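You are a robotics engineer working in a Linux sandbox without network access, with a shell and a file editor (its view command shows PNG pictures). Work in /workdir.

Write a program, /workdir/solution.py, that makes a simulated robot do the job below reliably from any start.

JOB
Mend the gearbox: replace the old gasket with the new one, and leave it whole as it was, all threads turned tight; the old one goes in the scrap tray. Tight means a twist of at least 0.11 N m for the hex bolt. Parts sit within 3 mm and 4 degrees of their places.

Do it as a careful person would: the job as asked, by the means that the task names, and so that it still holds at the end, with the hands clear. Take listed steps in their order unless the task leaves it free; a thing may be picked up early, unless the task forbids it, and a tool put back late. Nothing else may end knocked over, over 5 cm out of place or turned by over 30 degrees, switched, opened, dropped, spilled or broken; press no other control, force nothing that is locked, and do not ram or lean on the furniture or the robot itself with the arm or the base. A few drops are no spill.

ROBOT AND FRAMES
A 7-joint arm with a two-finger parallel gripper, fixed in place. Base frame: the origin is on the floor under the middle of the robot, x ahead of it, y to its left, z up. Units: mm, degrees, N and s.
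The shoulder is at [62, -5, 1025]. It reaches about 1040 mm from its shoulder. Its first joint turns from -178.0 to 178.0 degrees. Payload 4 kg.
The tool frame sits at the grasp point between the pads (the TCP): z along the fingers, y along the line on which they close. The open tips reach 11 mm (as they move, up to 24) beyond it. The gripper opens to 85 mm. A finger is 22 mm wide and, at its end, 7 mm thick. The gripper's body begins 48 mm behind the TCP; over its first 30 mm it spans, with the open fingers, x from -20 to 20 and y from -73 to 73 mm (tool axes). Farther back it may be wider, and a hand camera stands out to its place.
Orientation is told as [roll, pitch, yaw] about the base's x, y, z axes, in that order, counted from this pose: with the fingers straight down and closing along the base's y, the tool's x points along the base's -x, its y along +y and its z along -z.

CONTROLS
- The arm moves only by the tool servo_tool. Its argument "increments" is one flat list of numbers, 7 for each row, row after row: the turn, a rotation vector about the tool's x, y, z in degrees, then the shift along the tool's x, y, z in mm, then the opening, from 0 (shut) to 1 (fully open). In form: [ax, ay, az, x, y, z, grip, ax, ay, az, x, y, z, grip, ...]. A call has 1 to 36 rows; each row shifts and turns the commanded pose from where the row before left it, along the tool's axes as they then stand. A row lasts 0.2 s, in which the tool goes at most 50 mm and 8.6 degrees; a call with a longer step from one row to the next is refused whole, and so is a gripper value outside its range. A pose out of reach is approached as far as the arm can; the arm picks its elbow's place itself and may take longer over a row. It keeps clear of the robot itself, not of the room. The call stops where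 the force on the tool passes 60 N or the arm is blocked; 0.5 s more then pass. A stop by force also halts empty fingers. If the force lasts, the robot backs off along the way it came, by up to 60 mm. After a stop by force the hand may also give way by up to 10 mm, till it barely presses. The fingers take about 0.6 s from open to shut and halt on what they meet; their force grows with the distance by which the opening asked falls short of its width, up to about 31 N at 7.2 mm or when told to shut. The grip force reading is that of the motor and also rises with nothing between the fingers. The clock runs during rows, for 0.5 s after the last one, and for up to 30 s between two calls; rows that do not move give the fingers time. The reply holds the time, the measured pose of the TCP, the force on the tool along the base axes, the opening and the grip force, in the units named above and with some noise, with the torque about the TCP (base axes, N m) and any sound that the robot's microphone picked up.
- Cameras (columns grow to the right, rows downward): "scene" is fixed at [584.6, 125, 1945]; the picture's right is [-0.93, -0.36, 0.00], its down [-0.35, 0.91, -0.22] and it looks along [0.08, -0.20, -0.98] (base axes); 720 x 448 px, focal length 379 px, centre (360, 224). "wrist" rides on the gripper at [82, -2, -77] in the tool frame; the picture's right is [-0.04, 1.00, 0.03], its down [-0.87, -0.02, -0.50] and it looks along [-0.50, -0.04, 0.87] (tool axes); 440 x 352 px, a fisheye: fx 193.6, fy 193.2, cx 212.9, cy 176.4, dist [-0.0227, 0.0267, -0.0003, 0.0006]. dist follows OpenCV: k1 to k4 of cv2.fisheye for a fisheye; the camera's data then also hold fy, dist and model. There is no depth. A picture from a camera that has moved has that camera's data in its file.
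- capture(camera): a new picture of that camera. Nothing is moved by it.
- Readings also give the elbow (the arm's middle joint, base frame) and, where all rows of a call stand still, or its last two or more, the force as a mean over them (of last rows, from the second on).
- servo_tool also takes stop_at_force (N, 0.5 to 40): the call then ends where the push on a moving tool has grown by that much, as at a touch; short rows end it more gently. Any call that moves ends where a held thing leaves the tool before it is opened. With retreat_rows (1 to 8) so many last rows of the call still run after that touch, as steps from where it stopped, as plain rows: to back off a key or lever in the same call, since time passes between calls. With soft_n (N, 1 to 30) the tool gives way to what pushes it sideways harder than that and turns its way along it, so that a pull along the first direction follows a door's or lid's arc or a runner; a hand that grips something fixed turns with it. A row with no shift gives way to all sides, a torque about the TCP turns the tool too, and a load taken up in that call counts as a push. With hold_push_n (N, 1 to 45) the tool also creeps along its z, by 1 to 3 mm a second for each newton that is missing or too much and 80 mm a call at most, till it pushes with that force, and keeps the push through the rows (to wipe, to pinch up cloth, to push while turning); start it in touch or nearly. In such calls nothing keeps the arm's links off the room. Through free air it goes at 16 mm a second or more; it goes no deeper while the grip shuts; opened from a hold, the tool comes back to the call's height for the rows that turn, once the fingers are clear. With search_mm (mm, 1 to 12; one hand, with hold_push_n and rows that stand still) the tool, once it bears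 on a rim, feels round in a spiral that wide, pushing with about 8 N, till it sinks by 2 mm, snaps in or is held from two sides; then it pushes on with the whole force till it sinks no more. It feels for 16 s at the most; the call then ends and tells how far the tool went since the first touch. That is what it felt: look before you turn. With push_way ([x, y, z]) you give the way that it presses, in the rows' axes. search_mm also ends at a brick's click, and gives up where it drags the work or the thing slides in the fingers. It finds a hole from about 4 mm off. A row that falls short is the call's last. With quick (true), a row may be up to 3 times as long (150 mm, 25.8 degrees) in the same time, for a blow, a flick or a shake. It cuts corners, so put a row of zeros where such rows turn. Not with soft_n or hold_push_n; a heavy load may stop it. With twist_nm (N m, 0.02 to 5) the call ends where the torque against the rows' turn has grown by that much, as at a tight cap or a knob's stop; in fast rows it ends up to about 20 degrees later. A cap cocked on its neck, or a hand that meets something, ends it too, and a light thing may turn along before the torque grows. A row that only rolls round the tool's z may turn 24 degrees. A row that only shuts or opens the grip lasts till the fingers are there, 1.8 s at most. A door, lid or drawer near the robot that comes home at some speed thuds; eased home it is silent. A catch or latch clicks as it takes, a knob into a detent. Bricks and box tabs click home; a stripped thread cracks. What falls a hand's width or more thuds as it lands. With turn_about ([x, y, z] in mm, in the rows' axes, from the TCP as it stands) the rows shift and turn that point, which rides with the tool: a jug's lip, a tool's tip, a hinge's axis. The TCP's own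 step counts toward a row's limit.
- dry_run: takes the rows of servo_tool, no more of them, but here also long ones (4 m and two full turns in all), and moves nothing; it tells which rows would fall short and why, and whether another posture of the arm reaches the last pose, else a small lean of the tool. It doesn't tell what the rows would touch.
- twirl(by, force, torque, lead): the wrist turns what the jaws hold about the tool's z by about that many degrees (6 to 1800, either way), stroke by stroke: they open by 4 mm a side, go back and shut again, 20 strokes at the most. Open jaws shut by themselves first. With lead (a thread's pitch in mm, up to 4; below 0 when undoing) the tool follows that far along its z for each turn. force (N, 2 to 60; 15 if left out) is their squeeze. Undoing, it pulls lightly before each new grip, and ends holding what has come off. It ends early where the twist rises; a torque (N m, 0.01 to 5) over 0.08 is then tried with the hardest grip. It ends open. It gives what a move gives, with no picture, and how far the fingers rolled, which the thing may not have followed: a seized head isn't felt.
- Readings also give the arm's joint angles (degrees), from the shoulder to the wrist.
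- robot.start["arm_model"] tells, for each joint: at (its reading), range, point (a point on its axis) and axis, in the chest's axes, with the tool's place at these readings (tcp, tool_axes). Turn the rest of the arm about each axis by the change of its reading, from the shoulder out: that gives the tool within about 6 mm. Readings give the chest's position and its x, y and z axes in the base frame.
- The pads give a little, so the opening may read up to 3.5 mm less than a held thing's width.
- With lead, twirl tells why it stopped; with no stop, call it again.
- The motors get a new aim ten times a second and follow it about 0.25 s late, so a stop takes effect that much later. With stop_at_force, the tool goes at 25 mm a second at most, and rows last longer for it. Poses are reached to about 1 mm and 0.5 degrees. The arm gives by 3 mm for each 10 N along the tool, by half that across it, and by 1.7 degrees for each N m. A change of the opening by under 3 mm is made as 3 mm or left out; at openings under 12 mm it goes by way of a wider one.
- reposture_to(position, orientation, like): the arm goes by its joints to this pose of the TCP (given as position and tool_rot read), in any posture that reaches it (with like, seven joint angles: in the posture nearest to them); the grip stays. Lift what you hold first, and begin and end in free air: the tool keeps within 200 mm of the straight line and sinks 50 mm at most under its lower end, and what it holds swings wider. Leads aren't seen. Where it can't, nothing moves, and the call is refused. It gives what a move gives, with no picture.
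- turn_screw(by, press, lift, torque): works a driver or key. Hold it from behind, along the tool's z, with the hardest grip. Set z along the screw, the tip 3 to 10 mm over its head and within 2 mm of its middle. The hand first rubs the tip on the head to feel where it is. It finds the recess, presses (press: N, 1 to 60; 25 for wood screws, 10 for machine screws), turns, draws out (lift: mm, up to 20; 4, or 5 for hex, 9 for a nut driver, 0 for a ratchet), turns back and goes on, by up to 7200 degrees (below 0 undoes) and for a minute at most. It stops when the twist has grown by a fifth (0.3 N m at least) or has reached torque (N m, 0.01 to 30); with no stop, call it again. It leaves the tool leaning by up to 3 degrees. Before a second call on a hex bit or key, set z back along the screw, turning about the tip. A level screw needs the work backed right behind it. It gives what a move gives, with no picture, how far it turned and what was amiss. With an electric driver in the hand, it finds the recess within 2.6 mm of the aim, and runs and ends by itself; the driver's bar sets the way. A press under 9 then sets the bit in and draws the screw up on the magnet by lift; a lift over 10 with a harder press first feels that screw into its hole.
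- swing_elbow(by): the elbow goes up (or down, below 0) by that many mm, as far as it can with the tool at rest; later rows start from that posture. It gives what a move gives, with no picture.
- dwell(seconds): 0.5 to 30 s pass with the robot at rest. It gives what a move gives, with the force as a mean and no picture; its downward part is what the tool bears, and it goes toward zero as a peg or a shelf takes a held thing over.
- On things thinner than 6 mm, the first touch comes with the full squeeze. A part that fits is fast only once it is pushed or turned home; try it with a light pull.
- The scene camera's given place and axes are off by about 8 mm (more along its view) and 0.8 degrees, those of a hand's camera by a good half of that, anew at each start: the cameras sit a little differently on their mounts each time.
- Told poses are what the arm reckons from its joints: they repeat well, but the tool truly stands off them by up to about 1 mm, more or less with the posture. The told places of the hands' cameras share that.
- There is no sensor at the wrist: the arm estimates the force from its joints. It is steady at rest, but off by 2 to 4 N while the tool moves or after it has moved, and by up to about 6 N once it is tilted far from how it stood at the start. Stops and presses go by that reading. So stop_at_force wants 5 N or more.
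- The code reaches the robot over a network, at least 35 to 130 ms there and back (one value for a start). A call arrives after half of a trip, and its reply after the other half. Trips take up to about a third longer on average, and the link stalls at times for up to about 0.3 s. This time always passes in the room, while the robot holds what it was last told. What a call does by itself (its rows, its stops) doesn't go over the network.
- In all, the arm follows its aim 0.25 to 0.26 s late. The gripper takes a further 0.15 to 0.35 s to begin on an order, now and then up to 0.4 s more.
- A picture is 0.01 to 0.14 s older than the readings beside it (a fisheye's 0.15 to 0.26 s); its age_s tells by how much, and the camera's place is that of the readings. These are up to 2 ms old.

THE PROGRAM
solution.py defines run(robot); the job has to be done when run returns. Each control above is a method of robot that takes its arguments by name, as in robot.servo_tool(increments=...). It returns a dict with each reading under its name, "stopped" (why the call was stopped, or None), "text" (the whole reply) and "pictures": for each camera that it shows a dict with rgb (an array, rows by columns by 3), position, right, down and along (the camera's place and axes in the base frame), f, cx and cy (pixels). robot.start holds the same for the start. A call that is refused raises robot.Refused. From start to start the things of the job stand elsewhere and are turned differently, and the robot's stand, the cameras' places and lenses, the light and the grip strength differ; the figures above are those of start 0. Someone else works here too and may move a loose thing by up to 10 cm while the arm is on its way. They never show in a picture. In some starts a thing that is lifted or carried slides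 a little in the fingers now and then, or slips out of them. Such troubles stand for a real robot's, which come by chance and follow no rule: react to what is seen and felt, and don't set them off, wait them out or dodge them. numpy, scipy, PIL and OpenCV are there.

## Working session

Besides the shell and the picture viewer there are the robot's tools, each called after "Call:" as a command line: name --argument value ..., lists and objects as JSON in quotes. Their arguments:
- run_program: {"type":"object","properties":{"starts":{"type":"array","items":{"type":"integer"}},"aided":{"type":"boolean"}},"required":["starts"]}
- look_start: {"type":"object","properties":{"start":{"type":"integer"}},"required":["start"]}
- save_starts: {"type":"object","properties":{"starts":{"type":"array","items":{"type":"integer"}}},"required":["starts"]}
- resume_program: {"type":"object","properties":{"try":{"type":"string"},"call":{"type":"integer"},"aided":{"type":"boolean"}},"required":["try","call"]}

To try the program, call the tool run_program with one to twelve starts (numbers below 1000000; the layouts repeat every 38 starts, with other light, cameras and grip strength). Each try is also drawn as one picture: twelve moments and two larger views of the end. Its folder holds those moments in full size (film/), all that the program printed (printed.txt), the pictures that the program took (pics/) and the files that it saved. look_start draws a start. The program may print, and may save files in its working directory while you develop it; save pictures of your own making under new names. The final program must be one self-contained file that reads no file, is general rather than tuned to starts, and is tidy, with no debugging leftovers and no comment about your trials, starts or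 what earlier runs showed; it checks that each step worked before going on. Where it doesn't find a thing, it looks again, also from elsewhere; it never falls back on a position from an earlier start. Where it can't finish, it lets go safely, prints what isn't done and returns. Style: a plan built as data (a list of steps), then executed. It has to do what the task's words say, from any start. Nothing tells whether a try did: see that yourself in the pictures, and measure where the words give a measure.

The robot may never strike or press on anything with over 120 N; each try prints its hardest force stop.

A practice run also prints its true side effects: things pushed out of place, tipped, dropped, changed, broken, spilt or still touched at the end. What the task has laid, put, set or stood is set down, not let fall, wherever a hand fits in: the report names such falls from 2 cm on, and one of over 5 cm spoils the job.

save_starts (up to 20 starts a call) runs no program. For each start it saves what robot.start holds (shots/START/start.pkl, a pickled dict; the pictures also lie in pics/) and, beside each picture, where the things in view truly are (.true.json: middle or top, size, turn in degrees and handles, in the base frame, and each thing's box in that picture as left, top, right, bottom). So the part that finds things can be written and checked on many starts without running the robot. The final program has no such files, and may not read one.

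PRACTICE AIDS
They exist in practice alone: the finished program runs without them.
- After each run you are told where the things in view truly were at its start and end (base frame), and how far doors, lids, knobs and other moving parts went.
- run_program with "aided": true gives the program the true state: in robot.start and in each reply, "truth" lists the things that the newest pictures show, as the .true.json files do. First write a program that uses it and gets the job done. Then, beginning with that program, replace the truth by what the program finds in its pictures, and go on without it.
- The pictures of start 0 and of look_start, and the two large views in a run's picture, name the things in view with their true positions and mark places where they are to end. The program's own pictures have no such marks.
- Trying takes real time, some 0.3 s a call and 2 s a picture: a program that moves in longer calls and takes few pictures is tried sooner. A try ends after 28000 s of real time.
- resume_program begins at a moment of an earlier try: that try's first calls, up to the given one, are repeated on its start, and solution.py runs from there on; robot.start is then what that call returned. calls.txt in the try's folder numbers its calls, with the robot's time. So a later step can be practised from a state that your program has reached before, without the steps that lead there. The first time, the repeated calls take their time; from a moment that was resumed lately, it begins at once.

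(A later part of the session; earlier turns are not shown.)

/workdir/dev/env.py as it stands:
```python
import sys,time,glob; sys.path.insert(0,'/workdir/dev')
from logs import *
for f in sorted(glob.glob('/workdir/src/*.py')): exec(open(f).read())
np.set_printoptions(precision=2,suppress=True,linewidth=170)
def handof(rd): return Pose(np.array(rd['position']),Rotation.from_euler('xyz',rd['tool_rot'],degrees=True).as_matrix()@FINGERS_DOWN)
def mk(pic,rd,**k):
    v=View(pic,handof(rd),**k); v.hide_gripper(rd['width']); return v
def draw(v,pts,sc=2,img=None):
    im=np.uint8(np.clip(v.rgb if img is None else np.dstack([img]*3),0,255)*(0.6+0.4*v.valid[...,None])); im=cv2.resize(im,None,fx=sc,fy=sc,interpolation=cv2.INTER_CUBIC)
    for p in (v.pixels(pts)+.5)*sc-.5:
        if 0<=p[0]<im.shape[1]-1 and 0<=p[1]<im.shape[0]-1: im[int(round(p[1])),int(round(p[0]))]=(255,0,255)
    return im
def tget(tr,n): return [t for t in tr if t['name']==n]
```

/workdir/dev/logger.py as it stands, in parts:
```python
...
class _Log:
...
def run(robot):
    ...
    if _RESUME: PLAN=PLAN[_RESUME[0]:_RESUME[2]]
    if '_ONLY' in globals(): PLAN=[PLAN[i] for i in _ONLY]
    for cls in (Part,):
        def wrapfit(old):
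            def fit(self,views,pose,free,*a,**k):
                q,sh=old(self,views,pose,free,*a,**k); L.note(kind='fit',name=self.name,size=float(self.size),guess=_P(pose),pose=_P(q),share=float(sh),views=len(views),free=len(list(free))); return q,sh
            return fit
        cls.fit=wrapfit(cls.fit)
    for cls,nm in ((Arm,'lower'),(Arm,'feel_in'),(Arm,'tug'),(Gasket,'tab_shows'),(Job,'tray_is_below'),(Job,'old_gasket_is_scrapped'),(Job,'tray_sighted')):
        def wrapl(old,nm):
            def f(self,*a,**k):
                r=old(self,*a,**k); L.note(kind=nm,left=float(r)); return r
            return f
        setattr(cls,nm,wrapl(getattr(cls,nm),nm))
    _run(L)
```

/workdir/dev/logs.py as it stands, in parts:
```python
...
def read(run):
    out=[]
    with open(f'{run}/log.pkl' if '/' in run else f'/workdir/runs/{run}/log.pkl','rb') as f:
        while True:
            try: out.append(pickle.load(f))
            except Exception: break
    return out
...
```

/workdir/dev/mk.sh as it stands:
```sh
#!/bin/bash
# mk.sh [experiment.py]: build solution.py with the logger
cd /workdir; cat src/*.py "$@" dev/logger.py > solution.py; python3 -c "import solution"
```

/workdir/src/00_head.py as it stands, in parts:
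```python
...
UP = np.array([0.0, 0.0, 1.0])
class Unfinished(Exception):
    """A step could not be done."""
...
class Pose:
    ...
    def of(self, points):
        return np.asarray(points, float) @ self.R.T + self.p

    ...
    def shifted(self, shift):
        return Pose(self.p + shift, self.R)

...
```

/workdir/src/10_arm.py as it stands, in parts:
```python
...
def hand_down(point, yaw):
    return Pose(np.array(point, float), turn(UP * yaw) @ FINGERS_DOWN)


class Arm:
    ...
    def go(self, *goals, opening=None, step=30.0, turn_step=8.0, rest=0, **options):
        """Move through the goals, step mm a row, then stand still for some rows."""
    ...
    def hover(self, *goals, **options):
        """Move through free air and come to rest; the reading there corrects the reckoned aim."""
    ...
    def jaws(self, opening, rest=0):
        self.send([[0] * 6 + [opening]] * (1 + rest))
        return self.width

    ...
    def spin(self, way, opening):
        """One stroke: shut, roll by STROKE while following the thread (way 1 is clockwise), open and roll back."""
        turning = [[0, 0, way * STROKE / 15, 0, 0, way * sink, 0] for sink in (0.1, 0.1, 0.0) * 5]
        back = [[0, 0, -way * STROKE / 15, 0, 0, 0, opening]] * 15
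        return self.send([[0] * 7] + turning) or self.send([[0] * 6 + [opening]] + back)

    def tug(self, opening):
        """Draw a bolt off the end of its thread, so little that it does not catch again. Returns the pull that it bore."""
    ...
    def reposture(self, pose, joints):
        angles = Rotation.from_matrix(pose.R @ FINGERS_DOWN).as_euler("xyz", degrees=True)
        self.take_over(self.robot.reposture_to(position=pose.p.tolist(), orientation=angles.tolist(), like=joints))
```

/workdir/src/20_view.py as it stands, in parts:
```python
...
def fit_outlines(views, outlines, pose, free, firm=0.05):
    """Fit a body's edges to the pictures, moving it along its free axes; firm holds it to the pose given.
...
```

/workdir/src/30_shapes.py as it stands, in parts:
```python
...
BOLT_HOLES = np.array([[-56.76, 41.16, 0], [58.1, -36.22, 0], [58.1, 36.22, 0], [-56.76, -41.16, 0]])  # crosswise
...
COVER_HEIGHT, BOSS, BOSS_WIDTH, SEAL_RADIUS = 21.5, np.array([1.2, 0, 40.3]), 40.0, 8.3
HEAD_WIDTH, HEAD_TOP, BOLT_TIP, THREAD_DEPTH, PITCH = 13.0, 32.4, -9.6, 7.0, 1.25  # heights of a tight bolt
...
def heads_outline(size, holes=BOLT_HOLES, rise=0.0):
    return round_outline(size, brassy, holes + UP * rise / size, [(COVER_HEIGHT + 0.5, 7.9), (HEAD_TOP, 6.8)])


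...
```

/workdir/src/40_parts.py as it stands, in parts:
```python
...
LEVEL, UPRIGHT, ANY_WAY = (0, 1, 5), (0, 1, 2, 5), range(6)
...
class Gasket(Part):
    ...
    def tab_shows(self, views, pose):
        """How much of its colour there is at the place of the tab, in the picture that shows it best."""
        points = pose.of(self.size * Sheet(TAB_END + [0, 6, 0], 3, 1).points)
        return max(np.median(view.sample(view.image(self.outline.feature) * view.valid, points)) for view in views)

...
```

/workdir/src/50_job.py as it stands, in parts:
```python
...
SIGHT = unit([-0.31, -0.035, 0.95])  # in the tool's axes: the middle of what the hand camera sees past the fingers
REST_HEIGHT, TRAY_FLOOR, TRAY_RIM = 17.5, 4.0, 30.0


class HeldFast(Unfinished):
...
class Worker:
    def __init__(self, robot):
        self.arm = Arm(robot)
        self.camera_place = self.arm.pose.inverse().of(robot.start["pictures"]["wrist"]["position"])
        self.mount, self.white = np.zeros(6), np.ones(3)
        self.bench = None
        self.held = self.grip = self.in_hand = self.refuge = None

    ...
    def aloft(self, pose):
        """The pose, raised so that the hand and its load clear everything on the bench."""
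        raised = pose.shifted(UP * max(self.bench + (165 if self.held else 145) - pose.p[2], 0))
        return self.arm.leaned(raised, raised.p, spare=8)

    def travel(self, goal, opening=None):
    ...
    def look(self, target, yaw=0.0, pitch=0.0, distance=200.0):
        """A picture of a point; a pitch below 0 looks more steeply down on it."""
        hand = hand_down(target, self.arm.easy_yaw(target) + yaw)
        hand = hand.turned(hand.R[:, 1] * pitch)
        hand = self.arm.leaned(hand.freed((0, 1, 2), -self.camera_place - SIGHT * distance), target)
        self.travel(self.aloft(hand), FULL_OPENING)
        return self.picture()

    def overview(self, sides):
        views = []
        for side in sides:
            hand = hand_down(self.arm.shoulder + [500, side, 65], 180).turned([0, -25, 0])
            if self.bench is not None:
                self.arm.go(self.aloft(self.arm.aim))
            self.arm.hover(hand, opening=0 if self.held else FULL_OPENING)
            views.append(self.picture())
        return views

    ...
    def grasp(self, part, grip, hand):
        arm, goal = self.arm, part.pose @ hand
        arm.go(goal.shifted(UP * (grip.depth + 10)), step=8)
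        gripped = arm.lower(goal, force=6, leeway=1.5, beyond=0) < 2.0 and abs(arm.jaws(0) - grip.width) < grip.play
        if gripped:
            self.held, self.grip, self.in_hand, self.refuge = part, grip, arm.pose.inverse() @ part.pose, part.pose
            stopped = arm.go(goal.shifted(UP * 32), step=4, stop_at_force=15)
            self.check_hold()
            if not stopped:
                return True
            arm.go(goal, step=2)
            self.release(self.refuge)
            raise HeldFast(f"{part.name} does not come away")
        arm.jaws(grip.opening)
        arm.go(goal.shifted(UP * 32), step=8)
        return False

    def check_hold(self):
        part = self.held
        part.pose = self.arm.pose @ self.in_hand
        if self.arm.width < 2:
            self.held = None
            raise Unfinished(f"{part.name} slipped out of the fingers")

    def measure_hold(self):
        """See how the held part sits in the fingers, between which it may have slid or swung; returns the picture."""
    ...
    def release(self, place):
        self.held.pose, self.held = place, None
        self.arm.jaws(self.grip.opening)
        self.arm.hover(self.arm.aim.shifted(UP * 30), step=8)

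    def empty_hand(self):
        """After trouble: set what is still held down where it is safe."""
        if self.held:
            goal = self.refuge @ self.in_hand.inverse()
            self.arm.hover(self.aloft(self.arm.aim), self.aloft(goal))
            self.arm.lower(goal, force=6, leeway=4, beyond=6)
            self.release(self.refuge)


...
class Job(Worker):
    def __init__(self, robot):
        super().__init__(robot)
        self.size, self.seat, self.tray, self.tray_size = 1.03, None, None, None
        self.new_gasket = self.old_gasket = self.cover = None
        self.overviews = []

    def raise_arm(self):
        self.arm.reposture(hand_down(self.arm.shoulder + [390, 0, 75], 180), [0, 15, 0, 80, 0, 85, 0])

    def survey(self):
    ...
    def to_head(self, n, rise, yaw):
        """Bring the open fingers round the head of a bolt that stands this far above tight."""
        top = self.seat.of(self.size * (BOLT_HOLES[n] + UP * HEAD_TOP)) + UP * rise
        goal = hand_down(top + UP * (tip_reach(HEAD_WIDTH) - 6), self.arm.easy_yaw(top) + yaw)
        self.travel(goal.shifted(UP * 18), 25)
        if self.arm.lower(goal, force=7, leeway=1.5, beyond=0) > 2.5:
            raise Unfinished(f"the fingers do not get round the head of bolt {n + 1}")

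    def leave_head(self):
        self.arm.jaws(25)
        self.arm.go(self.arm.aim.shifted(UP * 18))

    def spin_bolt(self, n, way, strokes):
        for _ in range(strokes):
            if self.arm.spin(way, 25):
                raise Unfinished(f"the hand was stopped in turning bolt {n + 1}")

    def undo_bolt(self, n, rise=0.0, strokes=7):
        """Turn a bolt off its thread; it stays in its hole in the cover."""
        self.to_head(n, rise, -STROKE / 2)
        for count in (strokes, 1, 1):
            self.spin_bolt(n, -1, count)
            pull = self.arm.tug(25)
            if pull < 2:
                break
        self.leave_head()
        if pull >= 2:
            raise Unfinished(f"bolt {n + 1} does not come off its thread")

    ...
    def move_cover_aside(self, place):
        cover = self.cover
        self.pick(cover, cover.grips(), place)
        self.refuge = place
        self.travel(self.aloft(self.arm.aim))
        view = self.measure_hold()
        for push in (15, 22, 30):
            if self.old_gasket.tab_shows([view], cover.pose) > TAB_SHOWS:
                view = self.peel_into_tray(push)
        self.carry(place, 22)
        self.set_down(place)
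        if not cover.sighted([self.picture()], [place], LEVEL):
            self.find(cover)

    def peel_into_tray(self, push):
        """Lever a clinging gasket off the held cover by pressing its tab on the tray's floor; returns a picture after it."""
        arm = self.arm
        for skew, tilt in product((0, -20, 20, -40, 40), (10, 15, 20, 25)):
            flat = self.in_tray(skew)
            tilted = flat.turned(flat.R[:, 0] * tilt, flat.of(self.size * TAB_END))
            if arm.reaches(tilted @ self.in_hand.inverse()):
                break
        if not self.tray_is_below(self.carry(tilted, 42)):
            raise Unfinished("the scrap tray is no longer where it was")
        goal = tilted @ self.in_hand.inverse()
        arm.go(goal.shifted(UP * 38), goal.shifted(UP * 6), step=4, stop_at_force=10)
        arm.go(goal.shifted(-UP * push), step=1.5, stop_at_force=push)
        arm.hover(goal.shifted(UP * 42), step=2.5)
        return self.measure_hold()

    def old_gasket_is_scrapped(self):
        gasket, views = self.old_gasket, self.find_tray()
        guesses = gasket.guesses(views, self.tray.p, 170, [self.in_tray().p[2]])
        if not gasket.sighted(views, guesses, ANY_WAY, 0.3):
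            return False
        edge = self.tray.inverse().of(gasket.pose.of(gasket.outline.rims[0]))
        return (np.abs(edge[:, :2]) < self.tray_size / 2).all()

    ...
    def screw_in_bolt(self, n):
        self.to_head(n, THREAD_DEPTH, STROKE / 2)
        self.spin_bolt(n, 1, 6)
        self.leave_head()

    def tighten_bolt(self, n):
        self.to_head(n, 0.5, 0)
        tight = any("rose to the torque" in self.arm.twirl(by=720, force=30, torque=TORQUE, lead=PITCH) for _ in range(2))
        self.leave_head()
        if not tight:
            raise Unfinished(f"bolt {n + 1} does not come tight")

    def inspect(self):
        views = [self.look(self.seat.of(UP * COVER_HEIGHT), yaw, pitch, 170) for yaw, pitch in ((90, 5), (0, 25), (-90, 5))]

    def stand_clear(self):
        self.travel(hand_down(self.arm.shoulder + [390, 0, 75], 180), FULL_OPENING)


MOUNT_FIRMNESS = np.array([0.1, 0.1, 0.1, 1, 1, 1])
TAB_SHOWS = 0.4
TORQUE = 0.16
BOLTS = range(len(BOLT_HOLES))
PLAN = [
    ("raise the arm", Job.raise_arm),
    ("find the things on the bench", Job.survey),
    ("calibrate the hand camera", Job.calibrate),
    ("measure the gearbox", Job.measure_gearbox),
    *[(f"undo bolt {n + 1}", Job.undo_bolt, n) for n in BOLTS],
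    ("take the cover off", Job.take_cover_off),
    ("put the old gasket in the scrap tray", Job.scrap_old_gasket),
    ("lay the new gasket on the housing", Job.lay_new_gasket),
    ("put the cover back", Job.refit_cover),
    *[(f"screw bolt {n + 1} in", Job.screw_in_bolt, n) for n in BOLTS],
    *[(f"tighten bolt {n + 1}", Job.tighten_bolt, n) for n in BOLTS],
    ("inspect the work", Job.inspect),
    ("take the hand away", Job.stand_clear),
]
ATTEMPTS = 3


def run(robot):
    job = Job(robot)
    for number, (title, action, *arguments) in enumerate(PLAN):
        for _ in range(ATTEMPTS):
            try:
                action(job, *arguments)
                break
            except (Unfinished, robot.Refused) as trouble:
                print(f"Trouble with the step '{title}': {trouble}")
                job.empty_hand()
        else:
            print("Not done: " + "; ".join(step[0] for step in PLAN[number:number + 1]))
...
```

Call:
resume_program --try "034_start22" --call 21 --aided true

```text
start 22: the program ran to its end; ended at 719 s after 182 calls; force stops 0; side effects: gc cover is still touched; picture: runs/037_start22/film.png
truly, at the start (base frame, mm): new gasket middle [743.0, 87.0, 823.0], turned 60.0 degrees; side cover middle [650.0, -188.0, 884.0], turned -97.0 degrees; hex bolt middle [699.0, -126.0, 875.0], turned -97.0 degrees; hex bolt middle [611.0, -116.0, 876.0], turned 142.0 degrees; hex bolt middle [678.0, -248.0, 877.0], turned 16.0 degrees; hex bolt middle [601.0, -239.0, 876.0], turned 158.0 degrees; old gasket middle [638.0, -187.0, 862.0], turned -97.0 degrees; scrap top [633.0, -421.0, 809.0], turned -97.0 degrees; bolt block middle [654.0, -24.0, 819.0], turned -107.0 degrees; gasket rest middle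 [746.0, 90.0, 813.0], turned -98.0 degrees
truly, at the end (base frame, mm): new gasket middle [743.0, 87.0, 823.0], turned 60.0 degrees; side cover middle [650.0, -188.0, 916.0], turned -97.0 degrees; hex bolt middle [699.0, -125.0, 913.0], turned 139.0 degrees; hex bolt middle [611.0, -114.0, 914.0], turned 78.0 degrees; hex bolt middle [679.0, -246.0, 903.0], turned 68.0 degrees; hex bolt middle [602.0, -237.0, 903.0], turned 68.0 degrees; old gasket middle [638.0, -184.0, 894.0], turned -97.0 degrees; scrap top [633.0, -421.0, 809.0], turned -97.0 degrees; bolt block middle [654.0, -24.0, 819.0], turned -107.0 degrees; scrap tray middle [633.0, -421.0, 820.0], turned -97.0 degrees; gasket rest middle [746.0, 90.0, 813.0], turned -98.0 degrees
truly, parts that move: fuel tap turns from 0 (shut) to 60 (open) degrees: 0.1 at the start, 0.1 to 0.1 on the way, 0.1 at the end; choke lever turns from 0 (shut) to 45 (open) degrees: -0 at the start, -0 to -0 on the way, -0 at the end
5.6(z877 y+60) 5.4(z879 y+60) 3.0(z880 y+60) 0.0(z882 y+74) -0.3(z882 y+62) -0.8(z882 y+58)
3.7(z877 y+60) 3.8(z880 y+60) 3.2(z881 y+60) 0.2(z882 y+82) 0.1(z882 y-39) 0.2(z882 y+75)
3.5(z878 y+60) 5.4(z880 y+60) 3.4(z882 y+60) 0.6(z882 y-105) 0.3(z882 y+12) 0.6(z882 y+35)
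2.9(z877 y+60) 5.1(z880 y+61) 5.2(z881 y+60) 0.3(z882 y+33) -0.1(z882 y+85) 0.2(z882 y+60)
The gearbox is mended.
```

```bash
cd /workdir && for r in 034_start30 034_start11; do python3 dev/trace.py $r 'take the cover|old gasket|new gasket|cover back' -q; done | cut -c1-130; python3 dev/trace.py 037_start22 test | tail -4 | cut -c1-150
```

```text
## 8 take the cover off @ 117
     tray_sighted 1.0
    fit the cover v1 f3 sh 0.80 moved 0.4 tilt 0.0 err [ 0.3 -0.9 -0.6] 0.6 ttilt 0
     lower 0.2
    fit the cover v1 f6 sh 1.00 moved 1.0 tilt 0.6 err [ 0.5 -1.   0.1] 0.5 ttilt 1
     tab_shows 0.9
    fit the cover v1 f6 sh 0.93 moved 2.9 tilt 8.0 err [-0.4 -1.2  0.4] 0.4 ttilt 9
    fit the cover v1 f6 sh 0.93 moved 2.5 tilt 8.1 err [-1.3 -1.2 -0.4] 0.6 ttilt 11
     tray_is_below 1.0
    fit the cover v1 f6 sh 0.94 moved 7.0 tilt 5.3 err [-1.1 -1.1  0.9] 0.3 ttilt 9
     tab_shows 0.5
    fit the cover v1 f6 sh 0.92 moved 0.5 tilt 9.8 err [-0.7 -1.3  0.3] 0.5 ttilt 13
    fit the cover v1 f6 sh 0.86 moved 0.7 tilt 10.6 err [-1.1 -1.4 -0.1] 0.3 ttilt 14
     tray_is_below 1.0
    fit the cover v1 f6 sh 0.92 moved 2.0 tilt 11.0 err [-0.2 -1.   0.3] -0.2 ttilt 13
     tab_shows -0.7
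    fit the cover v1 f6 sh 0.94 moved 1.2 tilt 0.9 err [ 0.2 -0.7  0. ] -0.3 ttilt 2
    fit the cover v1 f6 sh 0.96 moved 0.6 tilt 0.3 err [ 0.4 -1.9  0.5] -0.3 ttilt 2
     lower 2.3
    fit the cover v1 f3 sh 0.72 moved 1.8 tilt 0.0 err [ 0.8 -0.5  0. ] -0.5 ttilt 0
## 9 put the old gasket in the scrap tray @ 156
     tray_sighted 1.0
    fit the old gasket v2 f6 sh 0.97 moved 2.0 tilt 0.2 err [0.  0.2 1. ] 0.3 ttilt 0
     old_gasket_is_scrapped 1.0
## 10 lay the new gasket on the housing @ 160
    fit the new gasket v1 f3 sh 1.00 moved 0.4 tilt 0.0 err [ 0.8 -0.5 -0.3] 0.4 ttilt 0
     lower -0.5
    fit the new gasket v1 f6 sh 1.00 moved 1.3 tilt 0.5 err [ 0.3  0.1 -0. ] 0.4 ttilt 0
    fit the new gasket v1 f6 sh 1.00 moved 0.5 tilt 0.2 err [ 1.  -0.3  0. ] 0.4 ttilt 0
     lower 4.3
    fit the new gasket v2 f6 sh 1.00 moved 0.9 tilt 0.3 err [1.  0.2 0.7] 0.3 ttilt 0
## 11 put the cover back @ 179
    fit the cover v1 f3 sh 0.72 moved 0.3 tilt 0.0 err [ 0.9 -0.5  0. ] -0.2 ttilt 0
     lower -0.3
    fit the cover v1 f6 sh 0.97 moved 1.6 tilt 0.8 err [ 0.6 -0.7  0.1] 1.4 ttilt 0
    fit the cover v1 f6 sh 0.94 moved 0.3 tilt 0.3 err [ 0.3 -0.5  0.5] 0.5 ttilt 1
     lower 0.6
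    fit the cover v2 f6 sh 0.85 moved 1.0 tilt 0.7 err [ 0.7 -1.2  0.1] 0.3 ttilt 0
## 8 take the cover off @ 117
     tray_sighted 1.0
    fit the cover v1 f3 sh 0.58 moved 0.3 tilt 0.0 err [-0.4  0.4 -0.8] 0.2 ttilt 0
     lower -0.0
    fit the cover v1 f6 sh 0.83 moved 2.4 tilt 1.8 err [-0.8  0.8  0. ] 0.3 ttilt 1
     tab_shows 0.7
    fit the cover v1 f6 sh 0.85 moved 1.6 tilt 8.9 err [-0.5  0.4 -0.3] 0.3 ttilt 12
    fit the cover v1 f6 sh 0.94 moved 1.0 tilt 9.8 err [-1.1  0.9 -0.7] 0.2 ttilt 13
     tray_is_below 1.0
    fit the cover v1 f6 sh 0.98 moved 1.6 tilt 8.6 err [-0.7  0.8 -1.5] -0.4 ttilt 11
     tab_shows 0.3
     tab_shows 0.3
    fit the cover v1 f6 sh 0.81 moved 2.2 tilt 3.6 err [-0.6 -0.7 -1.4] 0.4 ttilt 5
    fit the cover v1 f6 sh 0.89 moved 0.8 tilt 0.7 err [ 0.  -0.7 -0.5] 0.8 ttilt 3
     lower 2.6
    fit the cover v1 f3 sh 0.64 moved 0.5 tilt 0.0 err [ 0.4  1.3 -0. ] 0.5 ttilt 0
## 9 put the old gasket in the scrap tray @ 148
     tray_sighted 1.0
    fit the old gasket v2 f6 sh 0.98 moved 1.8 tilt 0.2 err [0.8 1.6 0.5] -0.4 ttilt 0
     old_gasket_is_scrapped 1.0
## 10 lay the new gasket on the housing @ 152
    fit the new gasket v1 f3 sh 1.00 moved 0.4 tilt 0.0 err [-0.1 -0.3 -0.7] 0.1 ttilt 0
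     lower 3.3
    fit the new gasket v1 f3 sh 1.00 moved 0.3 tilt 0.0 err [ 0.2 -0.2 -0.7] 0.1 ttilt 0
     lower 3.7
    fit the new gasket v1 f3 sh 1.00 moved 0.4 tilt 0.0 err [-0.1  0.1 -0.7] 0.0 ttilt 0
     lower 0.3
    fit the new gasket v1 f6 sh 0.98 moved 0.5 tilt 0.0 err [ 0.1  1.4 -0.5] 0.3 ttilt 0
    fit the new gasket v1 f6 sh 0.98 moved 0.3 tilt 0.2 err [ 0.2  0.7 -0.5] 0.2 ttilt 0
     lower 3.1
    fit the new gasket v2 f6 sh 0.99 moved 1.1 tilt 0.3 err [0.6 1.  0.5] 0.2 ttilt 0
## 11 put the cover back @ 182
    fit the cover v1 f3 sh 0.66 moved 0.2 tilt 0.0 err [ 0.3  1.1 -0. ] 0.7 ttilt 0
     lower -0.4
    fit the cover v1 f6 sh 0.81 moved 2.2 tilt 1.8 err [ 0.7  0.8 -0.7] 0.2 ttilt 0
    fit the cover v1 f6 sh 0.86 moved 0.3 tilt 0.1 err [ 0.3  0.9 -0.5] 0.2 ttilt 2
     lower 1.3
    fit the cover v2 f6 sh 0.83 moved 1.2 tilt 0.8 err [-0.5  0.6 -1.5] 0.1 ttilt 0
180 servo 714.3 [647.4, -183.6, 913.7] [ 0  0 83] F [0 1 1] w 68.0   
     lower 0.1
181 servo 716.7 [647.2, -183.5, 913.3] [ 0  0 83] F [-1  1  1] w 42.4   
182 servo 719.3 [647.6, -184.0, 945.9] [ 0  0 83] F [-1  0 -6] w 42.4   
```

```bash
cd /workdir && sed -i 's/if pull < 2:/if pull < 1.5:/; s/if pull >= 2:/if pull >= 1.5:/' src/50_job.py && python3 dev/trace.py 034_start30 'take the cover' | sed -n 14,46p | cut -c1-160; cat dev/logs.py; python3 - <<'EOF'
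exec(open('/workdir/dev/env.py').read())
ims=[]
for run,ns in (('034_start30',(131,135,139,147)),('034_start11',(131,139))):
    n=0
    for name,kw,r in read(run):
        if name in('start','note','mark'): continue
        n+=1
        if n in ns and name=='capture': ims.append(np.uint8(r['pictures']['wrist']['rgb']))
while len(ims)<6: ims.append(ims[0]*0)
cv2.imwrite('tmp/a.png',np.vstack([np.hstack(ims[:3]),np.hstack(ims[3:6])])[...,::-1])
EOF
```

```text
     lower 0.2
128 servo 619.2 [565.5, 111.3, 895.5] [ 0  0 96] F [ 0 -3  0] w 39.6   
129 servo 621.6 [565.4, 111.6, 927.7] [ 0  0 96] F [ 1 -1 -4] w 39.6   
130 servo 623.2 [565.4, 111.4, 958.7] [ 0  0 96] F [ 1 -1 -4] w 39.6   
131 cap ('side ', [569, 108, 931], -85, 1) ('old g', [557, 106, 910], -85, 1)
    fit the cover v1 f6 sh 1.00 moved 1.0 tilt 0.6 err [ 0.5 -1.   0.1] 0.5 ttilt 1
     tab_shows 0.9
132 servo 626.5 [560.4, -125.0, 959.2] [-9  0 98] F [ 2  0 -4] w 39.6   
133 cap ('side ', [569, -128, 932], -83, 9) ('old g', [561, -130, 910], -83, 9)
    fit the cover v1 f6 sh 0.93 moved 2.9 tilt 8.0 err [-0.4 -1.2  0.4] 0.4 ttilt 9
134 servo 628.1 [559.8, -125.7, 900.5] [-11  -2  98] F [ 1  0 -3] w 39.6   
135 cap ('side ', [569, -128, 874], -83, 11) ('old g', [561, -129, 851], -83, 11)
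    fit the cover v1 f6 sh 0.93 moved 2.5 tilt 8.1 err [-1.3 -1.2 -0.4] 0.6 ttilt 11
     tray_is_below 1.0
136 servo 630.8 [560.6, -125.3, 864.9] [-13  -2  98] F [ 0 -2 -2] w 39.6   
137 servo 634.0 [561.3, -125.6, 854.9] [-13  -2  98] F [ 1 -1 -1] w 40.0 stopped in row 13: the force on the tool changed by as much   
138 servo 639.0 [560.2, -124.9, 900.2] [-13  -2  98] F [ 1 -2 -6] w 40.0   
139 cap ('side ', [569, -127, 874], -82, 9) ('old g', [561, -127, 852], -82, 9)
    fit the cover v1 f6 sh 0.94 moved 7.0 tilt 5.3 err [-1.1 -1.1  0.9] 0.3 ttilt 9
     tab_shows 0.5
140 servo 640.7 [559.0, -124.2, 959.0] [-18   1  97] F [ 2 -2 -3] w 40.0   
141 cap ('side ', [570, -127, 934], -83, 13) ('old g', [564, -128, 911], -83, 13)
    fit the cover v1 f6 sh 0.92 moved 0.5 tilt 9.8 err [-0.7 -1.3  0.3] 0.5 ttilt 13
142 servo 642.6 [558.3, -124.4, 898.4] [-19   1  97] F [ 2 -1 -2] w 40.0   
143 cap ('side ', [570, -127, 874], -83, 14) ('old g', [564, -128, 851], -83, 14)
    fit the cover v1 f6 sh 0.86 moved 0.7 tilt 10.6 err [-1.1 -1.4 -0.1] 0.3 ttilt 14
     tray_is_below 1.0
144 servo 645.1 [558.9, -124.7, 862.7] [-18   1  98] F [ 2 -1 -1] w 40.0   
145 servo 648.5 [558.5, -125.3, 854.6] [-17   1  98] F [ 1 -1 -1] w 40.0 stopped in row 14: the force on the tool changed by as much   
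146 servo 653.3 [558.8, -124.3, 898.5] [-18   1  98] F [ 1 -2 -5] w 40.0   
147 cap ('side ', [570, -127, 873], -83, 13) ('hex b', [540, -183, 857], 158, 13)
    fit the cover v1 f6 sh 0.92 moved 2.0 tilt 11.0 err [-0.2 -1.   0.3] -0.2 ttilt 13
     tab_shows -0.7
import pickle,sys,cv2,numpy as np,glob
def read(run):
    out=[]
    with open(f'{run}/log.pkl' if '/' in run else f'/workdir/runs/{run}/log.pkl','rb') as f:
        while True:
            try: out.append(pickle.load(f))
            except Exception: break
    return out
def shots(run):
    """list of (tag, picture, reading, truth, call no)"""
    out=[];tag='';last=None;n=0
    for name,kw,r in read(run):
        if name=='mark': tag=r; continue
        if name=='note': continue
        if name!='start': n+=1
        if 'position' in r: last=r
        if name=='capture': out.append((tag,list(r['pictures'].values())[0],last,r.get('truth'),n))
    return out
def grid(ims,cols,out,sc=1,labels=None):
    ims=[cv2.resize(np.ascontiguousarray(i if i.ndim==3 else np.dstack([i]*3)),None,fx=sc,fy=sc,interpolation=cv2.INTER_CUBIC if sc>=1 else cv2.INTER_AREA) for i in ims]
    if labels:
        for i,l in zip(ims,labels): cv2.putText(i,str(l),(3,14),0,0.5,(255,255,0),1)
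    h=max(i.shape[0] for i in ims);w=max(i.shape[1] for i in ims)
    ims=[cv2.copyMakeBorder(i,0,h-i.shape[0],0,w-i.shape[1],0) for i in ims]
    while len(ims)%cols: ims.append(ims[0]*0)
    cv2.imwrite(out,np.vstack([np.hstack(ims[i:i+cols]) for i in range(0,len(ims),cols)])[...,::-1])
```

View /workdir/tmp/a.png

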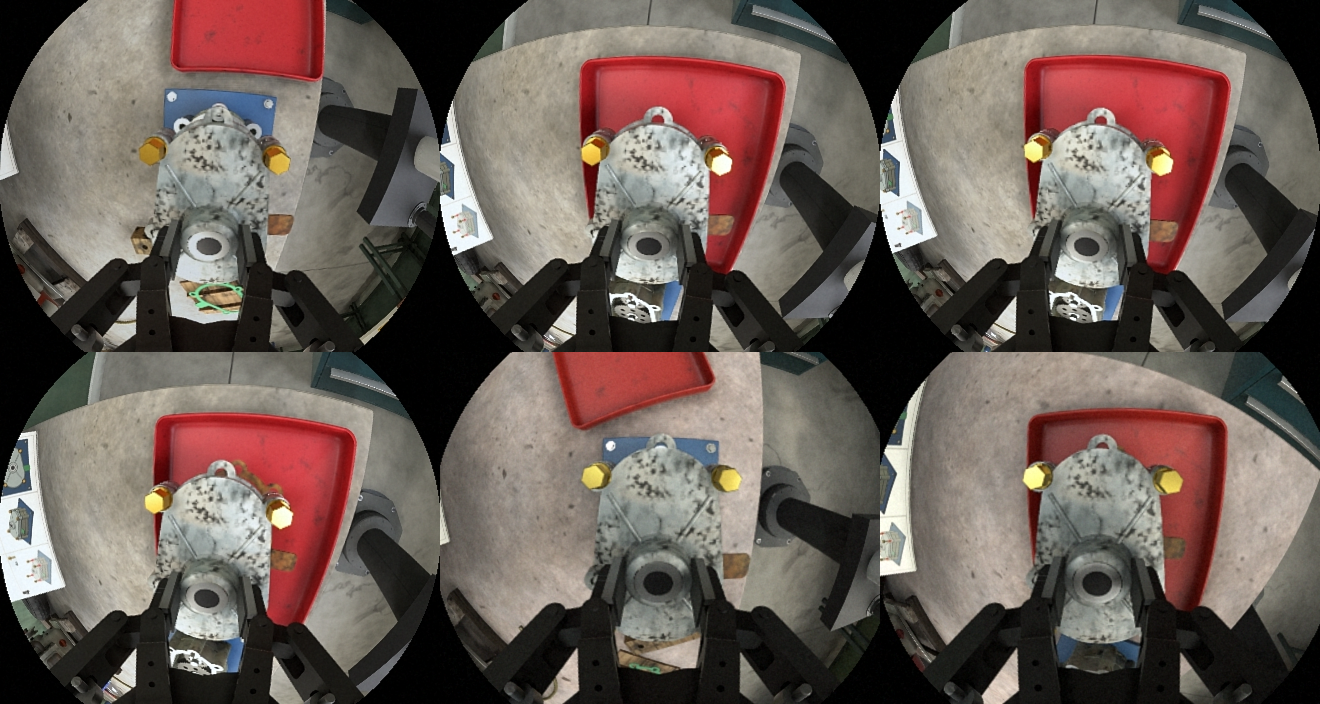

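```bash
cd /workdir && python3 - <<'EOF'
s=open('src/50_job.py').read()
def rep(a,b):
    global s
    assert s.count(a)==1,(a,s.count(a))
    s=s.replace(a,b)
rep("        self.bench = None\n","        self.bench = -np.inf\n")
rep('''            if self.bench is not None:
                self.arm.go(self.aloft(self.arm.aim))
            self.arm.hover(hand, opening''','''            self.arm.go(self.aloft(self.arm.aim))
            self.arm.hover(hand, opening''')
rep('''            self.release(self.refuge)


# ---------------------------------------------------------------- the steps of the job
''','''            self.release(self.refuge)
        elif self.arm.opening == 0:
            self.arm.jaws(HEAD_OPENING)


# ---------------------------------------------------------------- the steps of the job

BOLTS = range(len(BOLT_HOLES))
TORQUE = 0.16  # N m: well over the 0.11 asked, and under what makes the pads slip round the head
TAB_SHOWS = 0.4
MOUNT_FIRMNESS = np.array([0.1, 0.1, 0.1, 1, 1, 1])

''')
rep('"""After trouble: set what is still held down where it is safe."""','"""After trouble: set what is still held down where it is safe, and open the fingers."""')
rep("REST_HEIGHT, TRAY_FLOOR, TRAY_RIM = 17.5, 4.0, 30.0\n","REST_HEIGHT, TRAY_FLOOR, TRAY_RIM = 17.5, 4.0, 30.0\nHEAD_OPENING = 25.0\n")
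rep('''        self.overviews = []

    def raise_arm(self):
        self.arm.reposture(hand_down(self.arm.shoulder + [390, 0, 75], 180), [0, 15, 0, 80, 0, 85, 0])
''','''        self.home = hand_down(self.arm.shoulder + [390, 0, 75], 180)
        self.overviews = []

    def raise_arm(self):
        """Take up an elbow-up posture with every joint near the middle of its range."""
        try:
            self.arm.reposture(self.home, [0, 15, 0, 80, 0, 85, 0])
        except self.arm.robot.Refused:
            self.stand_clear()
            raise
''')
rep("self.travel(goal.shifted(UP * 18), 25)","self.travel(goal.shifted(UP * 18), HEAD_OPENING)")
rep("self.arm.jaws(25)","self.arm.jaws(HEAD_OPENING)")
rep("self.arm.spin(way, 25)","self.arm.spin(way, HEAD_OPENING)")
rep('''            pull = self.arm.tug(25)
            if pull < 1.5:
                break
        self.leave_head()
        if pull >= 1.5:
''','''            free = self.arm.tug(HEAD_OPENING) < 1.5
            if free:
                break
        self.leave_head()
        if not free:
''')
rep('''        self.travel(self.aloft(self.arm.aim))
        view = self.measure_hold()
        for push in (15, 22, 30):
            if self.old_gasket.tab_shows([view], cover.pose) > TAB_SHOWS:
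                view = self.peel_into_tray(push)
''','''        for push in (20, 28, 36):
            self.travel(self.aloft(self.arm.aim))
            if self.old_gasket.tab_shows([self.measure_hold()], cover.pose) < TAB_SHOWS:
                break
            self.peel_into_tray(push)
''')
rep(" on the tray's floor; returns a picture after it."," on the tray's floor.")
rep("(10, 15, 20, 25)","(12, 16, 20, 25)")
rep('''        arm.hover(goal.shifted(UP * 42), step=2.5)
        return self.measure_hold()
''','''        arm.hover(goal.shifted(UP * 42), step=2.5)
''')
a=s.index("    def inspect(self):")
s=s[:a]+'''    def inspect(self):
        """Every head has to be down on the cover, the new tab has to show, and the old gasket to lie in the tray."""
        views = [self.look(self.seat.of(UP * COVER_HEIGHT), yaw, pitch, 170) for yaw, pitch in ((90, 5), (0, 25), (-90, 5))]
        proud = [n for n in BOLTS if self.bolt_rise(views, n) > 3]
        for n in proud:
            self.screw_in_bolt(n)
            self.tighten_bolt(n)
        if proud:
            raise Unfinished("not every bolt's head is seen down on the cover")
        if self.new_gasket.tab_shows(views, self.seat) < TAB_SHOWS:
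            raise Unfinished("the new gasket's tab is not seen under the cover")
        if not self.old_gasket_is_scrapped():
            raise Unfinished("the old gasket is not seen in the tray")

    def bolt_rise(self, views, n):
        """How far a bolt stands above tight; endless if it is not seen."""
        head = [heads_outline(self.size, BOLT_HOLES[[n]])]
        fits = [fit_outlines(views, head, self.seat.shifted(UP * rise), UPRIGHT) for rise in (0, THREAD_DEPTH)]
        pose, share = max(fits, key=lambda fit: fit[1])
        return pose.p[2] - self.seat.p[2] if share > 0.4 else np.inf

    def stand_clear(self):
        self.travel(self.home)


PLAN = [
    ("raise the arm", Job.raise_arm),
    ("find the things on the bench", Job.survey),
    ("calibrate the hand camera", Job.calibrate),
    ("measure the gearbox", Job.measure_gearbox),
    *[(f"undo bolt {n + 1}", Job.undo_bolt, n) for n in BOLTS],
    ("take the cover off", Job.take_cover_off),
    ("put the old gasket in the scrap tray", Job.scrap_old_gasket),
    ("lay the new gasket on the housing", Job.lay_new_gasket),
    ("put the cover back", Job.refit_cover),
    *[(f"screw bolt {n + 1} in", Job.screw_in_bolt, n) for n in BOLTS],
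    *[(f"tighten bolt {n + 1}", Job.tighten_bolt, n) for n in BOLTS],
    ("inspect the work", Job.inspect),
    ("take the hand away", Job.stand_clear),
]
ATTEMPTS = 3


def attempt(job, title, action, *arguments):
    """Whether the step got done, in a few attempts that each begin with an empty hand."""
    for _ in range(ATTEMPTS):
        try:
            job.empty_hand()
            action(job, *arguments)
            return True
        except (Unfinished, job.arm.robot.Refused) as trouble:
            print(f"Trouble with the step '{title}': {trouble}")
    return False


def run(robot):
    job = Job(robot)
    for number, step in enumerate(PLAN):
        if not attempt(job, *step):
            attempt(job, *PLAN[-1])
            print("Not done: " + "; ".join(title for title, *_ in PLAN[number:-1] or [step]))
            return
    print("The gearbox is mended.")
'''
open('src/50_job.py','w').write(s)
s=open('dev/logger.py').read()
s=s.replace("(Job,'tray_is_below'),","(Job,'tray_is_below'),(Job,'bolt_rise'),")
open('dev/logger.py','w').write(s)
EOF
dev/mk.sh
```

```text
(no output)
```

Call:
run_program --starts '[13,22,12,14,33,37]' --aided true

```text
start 13: the program ran to its end; ended at 733 s after 231 calls; force stops 0; side effects: none; picture: runs/038_start13/film.png
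truly, at the start (base frame, mm): new gasket middle [613.0, 198.0, 812.0], turned -92.0 degrees; side cover middle [564.0, -99.0, 868.0], turned -91.0 degrees; hex bolt middle [604.0, -37.0, 862.0], turned 17.0 degrees; hex bolt middle [521.0, -35.0, 861.0], turned -150.0 degrees; hex bolt middle [596.0, -152.0, 861.0], turned -146.0 degrees; hex bolt middle [524.0, -150.0, 861.0], turned 39.0 degrees; old gasket middle [553.0, -98.0, 847.0], turned -91.0 degrees; scrap top [552.0, -351.0, 798.0], turned -100.0 degrees; scrap tray middle [552.0, -351.0, 810.0], turned -100.0 degrees; bolt block middle [568.0, 35.0, 814.0], turned 78.0 degrees
truly, at the end (base frame, mm): new gasket middle [613.0, 196.0, 812.0], turned -92.0 degrees; side cover middle [733.0, -52.0, 814.0], turned -5.0 degrees; hex bolt middle [675.0, -8.0, 815.0], turned 111.0 degrees; hex bolt middle [668.0, -91.0, 815.0], turned -67.0 degrees; hex bolt middle [789.0, -24.0, 815.0], turned -75.0 degrees; hex bolt middle [783.0, -96.0, 815.0], turned 106.0 degrees; old gasket middle [551.0, -351.0, 799.0], turned -100.0 degrees; scrap top [552.0, -351.0, 798.0], turned -100.0 degrees; bolt block middle [568.0, 35.0, 814.0], turned 78.0 degrees; gasket rest middle [620.0, 202.0, 803.0], turned -93.0 degrees
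truly, parts that move: choke lever turns from 0 (shut) to 45 (open) degrees: -0 at the start, -0 to -0 on the way, -0 at the end; fuel tap turns from 0 (shut) to 60 (open) degrees: 0.1 at the start, 0.1 to 0.1 on the way, 0.1 at the end; throttle lever turns from 0 (shut) to 30 (open) degrees: 0 at the start, 0 to 0 on the way, 0 at the end; ignition switch turns from 0 (shut) to 90 (open) degrees: 0 at the start, 0 to 0 on the way, 0 at the end
Trouble with the step 'lay the new gasket on the housing': the new gasket stopped 6 mm above its place
Trouble with the step 'lay the new gasket on the housing': the new gasket stopped 6 mm above its place
Trouble with the step 'lay the new gasket on the housing': the new gasket stopped 6 mm above its place
Not done: lay the new gasket on the housing; put the cover back; screw bolt 1 in; screw bolt 2 in; screw bolt 3 in; screw bolt 4 in; tighten bolt 1; tighten bolt 2; tighten bolt 3; tighten bolt 4; inspect the work

start 22: the program ran to its end; ended at 1172 s after 307 calls; force stops 0; side effects: none; picture: runs/038_start22/film.png
truly, at the start (base frame, mm): new gasket middle [743.0, 87.0, 823.0], turned 60.0 degrees; side cover middle [650.0, -188.0, 884.0], turned -97.0 degrees; hex bolt middle [699.0, -126.0, 875.0], turned -97.0 degrees; hex bolt middle [611.0, -116.0, 876.0], turned 142.0 degrees; hex bolt middle [678.0, -248.0, 877.0], turned 16.0 degrees; hex bolt middle [601.0, -239.0, 876.0], turned 158.0 degrees; old gasket middle [638.0, -187.0, 862.0], turned -97.0 degrees; scrap top [633.0, -421.0, 809.0], turned -97.0 degrees; bolt block middle [654.0, -24.0, 819.0], turned -107.0 degrees; gasket rest middle [746.0, 90.0, 813.0], turned -98.0 degrees
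truly, at the end (base frame, mm): new gasket middle [638.0, -187.0, 862.0], turned -97.0 degrees; side cover middle [650.0, -188.0, 884.0], turned -97.0 degrees; hex bolt middle [699.0, -126.0, 875.0], turned 99.0 degrees; hex bolt middle [611.0, -116.0, 875.0], turned 47.0 degrees; hex bolt middle [678.0, -248.0, 875.0], turned -121.0 degrees; hex bolt middle [601.0, -239.0, 875.0], turned 76.0 degrees; old gasket middle [628.0, -420.0, 810.0], turned -97.0 degrees; scrap top [633.0, -421.0, 809.0], turned -97.0 degrees; bolt block middle [654.0, -24.0, 819.0], turned -107.0 degrees; gasket rest middle [746.0, 90.0, 813.0], turned -98.0 degrees
truly, parts that move: fuel tap turns from 0 (shut) to 60 (open) degrees: 0.1 at the start, 0.1 to 0.1 on the way, 0.1 at the end; ignition switch turns from 0 (shut) to 90 (open) degrees: 0 at the start, 0 to 0 on the way, 0 at the end; choke lever turns from 0 (shut) to 45 (open) degrees: -0 at the start, -0 to -0 on the way, -0 at the end
Trouble with the step 'inspect the work': the hand was stopped in turning bolt 3
The gearbox is mended.

start 12: the program ran to its end; ended at 1040 s after 279 calls; force stops 0; side effects: none; picture: runs/038_start12/film.png
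truly, at the start (base frame, mm): new gasket middle [722.0, 204.0, 817.0], turned -94.0 degrees; side cover middle [709.0, -84.0, 874.0], turned -88.0 degrees; hex bolt middle [746.0, -20.0, 866.0], turned -88.0 degrees; hex bolt middle [662.0, -22.0, 866.0], turned -88.0 degrees; hex bolt middle [744.0, -136.0, 867.0], turned 3.0 degrees; hex bolt middle [670.0, -138.0, 866.0], turned -88.0 degrees; old gasket middle [697.0, -85.0, 853.0], turned -88.0 degrees; scrap top [745.0, -319.0, 803.0], turned -79.0 degrees
truly, at the end (base frame, mm): new gasket middle [697.0, -85.0, 853.0], turned -88.0 degrees; side cover middle [709.0, -84.0, 874.0], turned -88.0 degrees; hex bolt middle [746.0, -20.0, 866.0], turned 44.0 degrees; hex bolt middle [662.0, -22.0, 866.0], turned 48.0 degrees; hex bolt middle [744.0, -136.0, 866.0], turned 172.0 degrees; hex bolt middle [670.0, -138.0, 866.0], turned 40.0 degrees; old gasket middle [739.0, -319.0, 804.0], turned -79.0 degrees; scrap top [745.0, -319.0, 803.0], turned -79.0 degrees; bolt block middle [685.0, 41.0, 813.0], turned -89.0 degrees
truly, parts that move: fuel tap turns from 0 (shut) to 60 (open) degrees: 0.1 at the start, 0.1 to 0.1 on the way, 0.1 at the end; choke lever turns from 0 (shut) to 45 (open) degrees: -0 at the start, -0 to -0 on the way, -0 at the end; throttle lever turns from 0 (shut) to 30 (open) degrees: 0 at the start, 0 to 0 on the way, 0 at the end; ignition switch turns from 0 (shut) to 90 (open) degrees: 0 at the start, 0 to 0 on the way, 0 at the end
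The gearbox is mended.

start 14: the program ran to its end; ended at 1068 s after 278 calls; force stops 0; side effects: none; picture: runs/038_start14/film.png
truly, at the start (base frame, mm): new gasket middle [655.0, 162.0, 821.0], turned -98.0 degrees; side cover middle [587.0, -142.0, 882.0], turned -96.0 degrees; hex bolt middle [634.0, -80.0, 874.0], turned -96.0 degrees; hex bolt middle [547.0, -71.0, 875.0], turned 128.0 degrees; hex bolt middle [616.0, -200.0, 876.0], turned -108.0 degrees; hex bolt middle [540.0, -193.0, 876.0], turned -136.0 degrees; old gasket middle [575.0, -140.0, 860.0], turned -96.0 degrees; scrap top [616.0, -380.0, 809.0], turned -77.0 degrees; scrap tray middle [616.0, -380.0, 820.0], turned -77.0 degrees; bolt block middle [598.0, -2.0, 820.0], turned -96.0 degrees
truly, at the end (base frame, mm): new gasket middle [575.0, -140.0, 860.0], turned -96.0 degrees; side cover middle [587.0, -142.0, 882.0], turned -96.0 degrees; hex bolt middle [634.0, -80.0, 874.0], turned -124.0 degrees; hex bolt middle [547.0, -71.0, 874.0], turned 167.0 degrees; hex bolt middle [616.0, -200.0, 874.0], turned -66.0 degrees; hex bolt middle [540.0, -193.0, 874.0], turned -89.0 degrees; old gasket middle [612.0, -380.0, 809.0], turned -77.0 degrees; scrap top [616.0, -380.0, 809.0], turned -77.0 degrees; bolt block middle [598.0, -2.0, 820.0], turned -96.0 degrees; gasket rest middle [661.0, 168.0, 812.0], turned -97.0 degrees
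truly, parts that move: choke lever turns from 0 (shut) to 45 (open) degrees: -0 at the start, -0 to -0 on the way, -0 at the end; fuel tap turns from 0 (shut) to 60 (open) degrees: 0.1 at the start, 0.1 to 0.1 on the way, 0.1 at the end; throttle lever turns from 0 (shut) to 30 (open) degrees: 0 at the start, 0 to 0 on the way, 0 at the end; ignition switch turns from 0 (shut) to 90 (open) degrees: 0 at the start, 0 to 0 on the way, 0 at the end
The gearbox is mended.

start 33: the program ran to its end; ended at 1064 s after 301 calls; force stops 0; side effects: none; picture: runs/038_start33/film.png
truly, at the start (base frame, mm): new gasket middle [717.0, 208.0, 812.0], turned 94.0 degrees; side cover middle [686.0, -142.0, 870.0], turned -94.0 degrees; hex bolt middle [716.0, -197.0, 863.0], turned -126.0 degrees; hex bolt middle [642.0, -192.0, 862.0], turned -94.0 degrees; old gasket middle [674.0, -141.0, 849.0], turned -94.0 degrees; scrap top [658.0, -389.0, 799.0], turned -94.0 degrees; bolt block middle [713.0, 43.0, 809.0], turned -70.0 degrees; gasket rest middle [712.0, 197.0, 803.0], turned -81.0 degrees
truly, at the end (base frame, mm): new gasket middle [674.0, -140.0, 849.0], turned -94.0 degrees; side cover middle [686.0, -141.0, 870.0], turned -94.0 degrees; hex bolt middle [844.0, 66.0, 802.0], turned 145.0 degrees; hex bolt middle [645.0, -75.0, 863.0], turned 23.0 degrees; hex bolt middle [716.0, -197.0, 863.0], turned -106.0 degrees; hex bolt middle [642.0, -192.0, 863.0], turned -48.0 degrees; old gasket middle [659.0, -389.0, 800.0], turned -94.0 degrees; scrap top [658.0, -389.0, 799.0], turned -94.0 degrees; bolt block middle [713.0, 43.0, 809.0], turned -70.0 degrees; gasket rest middle [712.0, 197.0, 803.0], turned -81.0 degrees
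truly, parts that move: fuel tap turns from 0 (shut) to 60 (open) degrees: 0.1 at the start, 0.1 to 0.1 on the way, 0.1 at the end; choke lever turns from 0 (shut) to 45 (open) degrees: -0 at the start, -0 to -0 on the way, -0 at the end; throttle lever turns from 0 (shut) to 30 (open) degrees: 0 at the start, 0 to 0 on the way, 0 at the end; ignition switch turns from 0 (shut) to 90 (open) degrees: 0 at the start, 0 to 0 on the way, 0 at the end
Trouble with the step 'tighten bolt 1': bolt 1 does not come tight
Trouble with the step 'tighten bolt 1': bolt 1 does not come tight
Trouble with the step 'tighten bolt 1': bolt 1 does not come tight
Not done: tighten bolt 1; tighten bolt 2; tighten bolt 3; tighten bolt 4; inspect the work

start 37: the program ran to its end; ended at 758 s after 242 calls; force stops 0; side effects: none; picture: runs/038_start37/film.png
truly, at the start (base frame, mm): new gasket middle [779.0, 269.0, 816.0], turned -95.0 degrees; side cover middle [700.0, -12.0, 877.0], turned -93.0 degrees; hex bolt middle [743.0, 51.0, 869.0], turned -93.0 degrees; hex bolt middle [657.0, 55.0, 869.0], turned -93.0 degrees; hex bolt middle [732.0, -69.0, 869.0], turned -93.0 degrees; hex bolt middle [657.0, -65.0, 869.0], turned -93.0 degrees; old gasket middle [688.0, -12.0, 856.0], turned -93.0 degrees; scrap top [676.0, -239.0, 804.0], turned -100.0 degrees
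truly, at the end (base frame, mm): new gasket middle [780.0, 268.0, 816.0], turned -96.0 degrees; side cover middle [867.0, -51.0, 821.0], turned -5.0 degrees; hex bolt middle [805.0, -5.0, 822.0], turned 3.0 degrees; hex bolt middle [798.0, -91.0, 822.0], turned 2.0 degrees; hex bolt middle [924.0, -20.0, 822.0], turned -7.0 degrees; hex bolt middle [918.0, -95.0, 822.0], turned -9.0 degrees; old gasket middle [670.0, -245.0, 805.0], turned -102.0 degrees; scrap top [676.0, -239.0, 804.0], turned -100.0 degrees; bolt block middle [746.0, 141.0, 819.0], turned 72.0 degrees; scrap tray middle [676.0, -239.0, 815.0], turned -100.0 degrees
truly, parts that move: fuel tap turns from 0 (shut) to 60 (open) degrees: 0.1 at the start, 0.1 to 0.1 on the way, 0.1 at the end; choke lever turns from 0 (shut) to 45 (open) degrees: -0 at the start, -0 to -0 on the way, -0 at the end; throttle lever turns from 0 (shut) to 30 (open) degrees: 0 at the start, 0 to 0 on the way, 0 at the end; ignition switch turns from 0 (shut) to 90 (open) degrees: 0 at the start, 0 to 0 on the way, 0 at the end
Trouble with the step 'lay the new gasket on the housing': the new gasket stopped 7 mm above its place
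Trouble with the step 'lay the new gasket on the housing': the new gasket stopped 7 mm above its place
Trouble with the step 'lay the new gasket on the housing': the new gasket stopped 6 mm above its place
Not done: lay the new gasket on the housing; put the cover back; screw bolt 1 in; screw bolt 2 in; screw bolt 3 in; screw bolt 4 in; tighten bolt 1; tighten bolt 2; tighten bolt 3; tighten bolt 4; inspect the work
```

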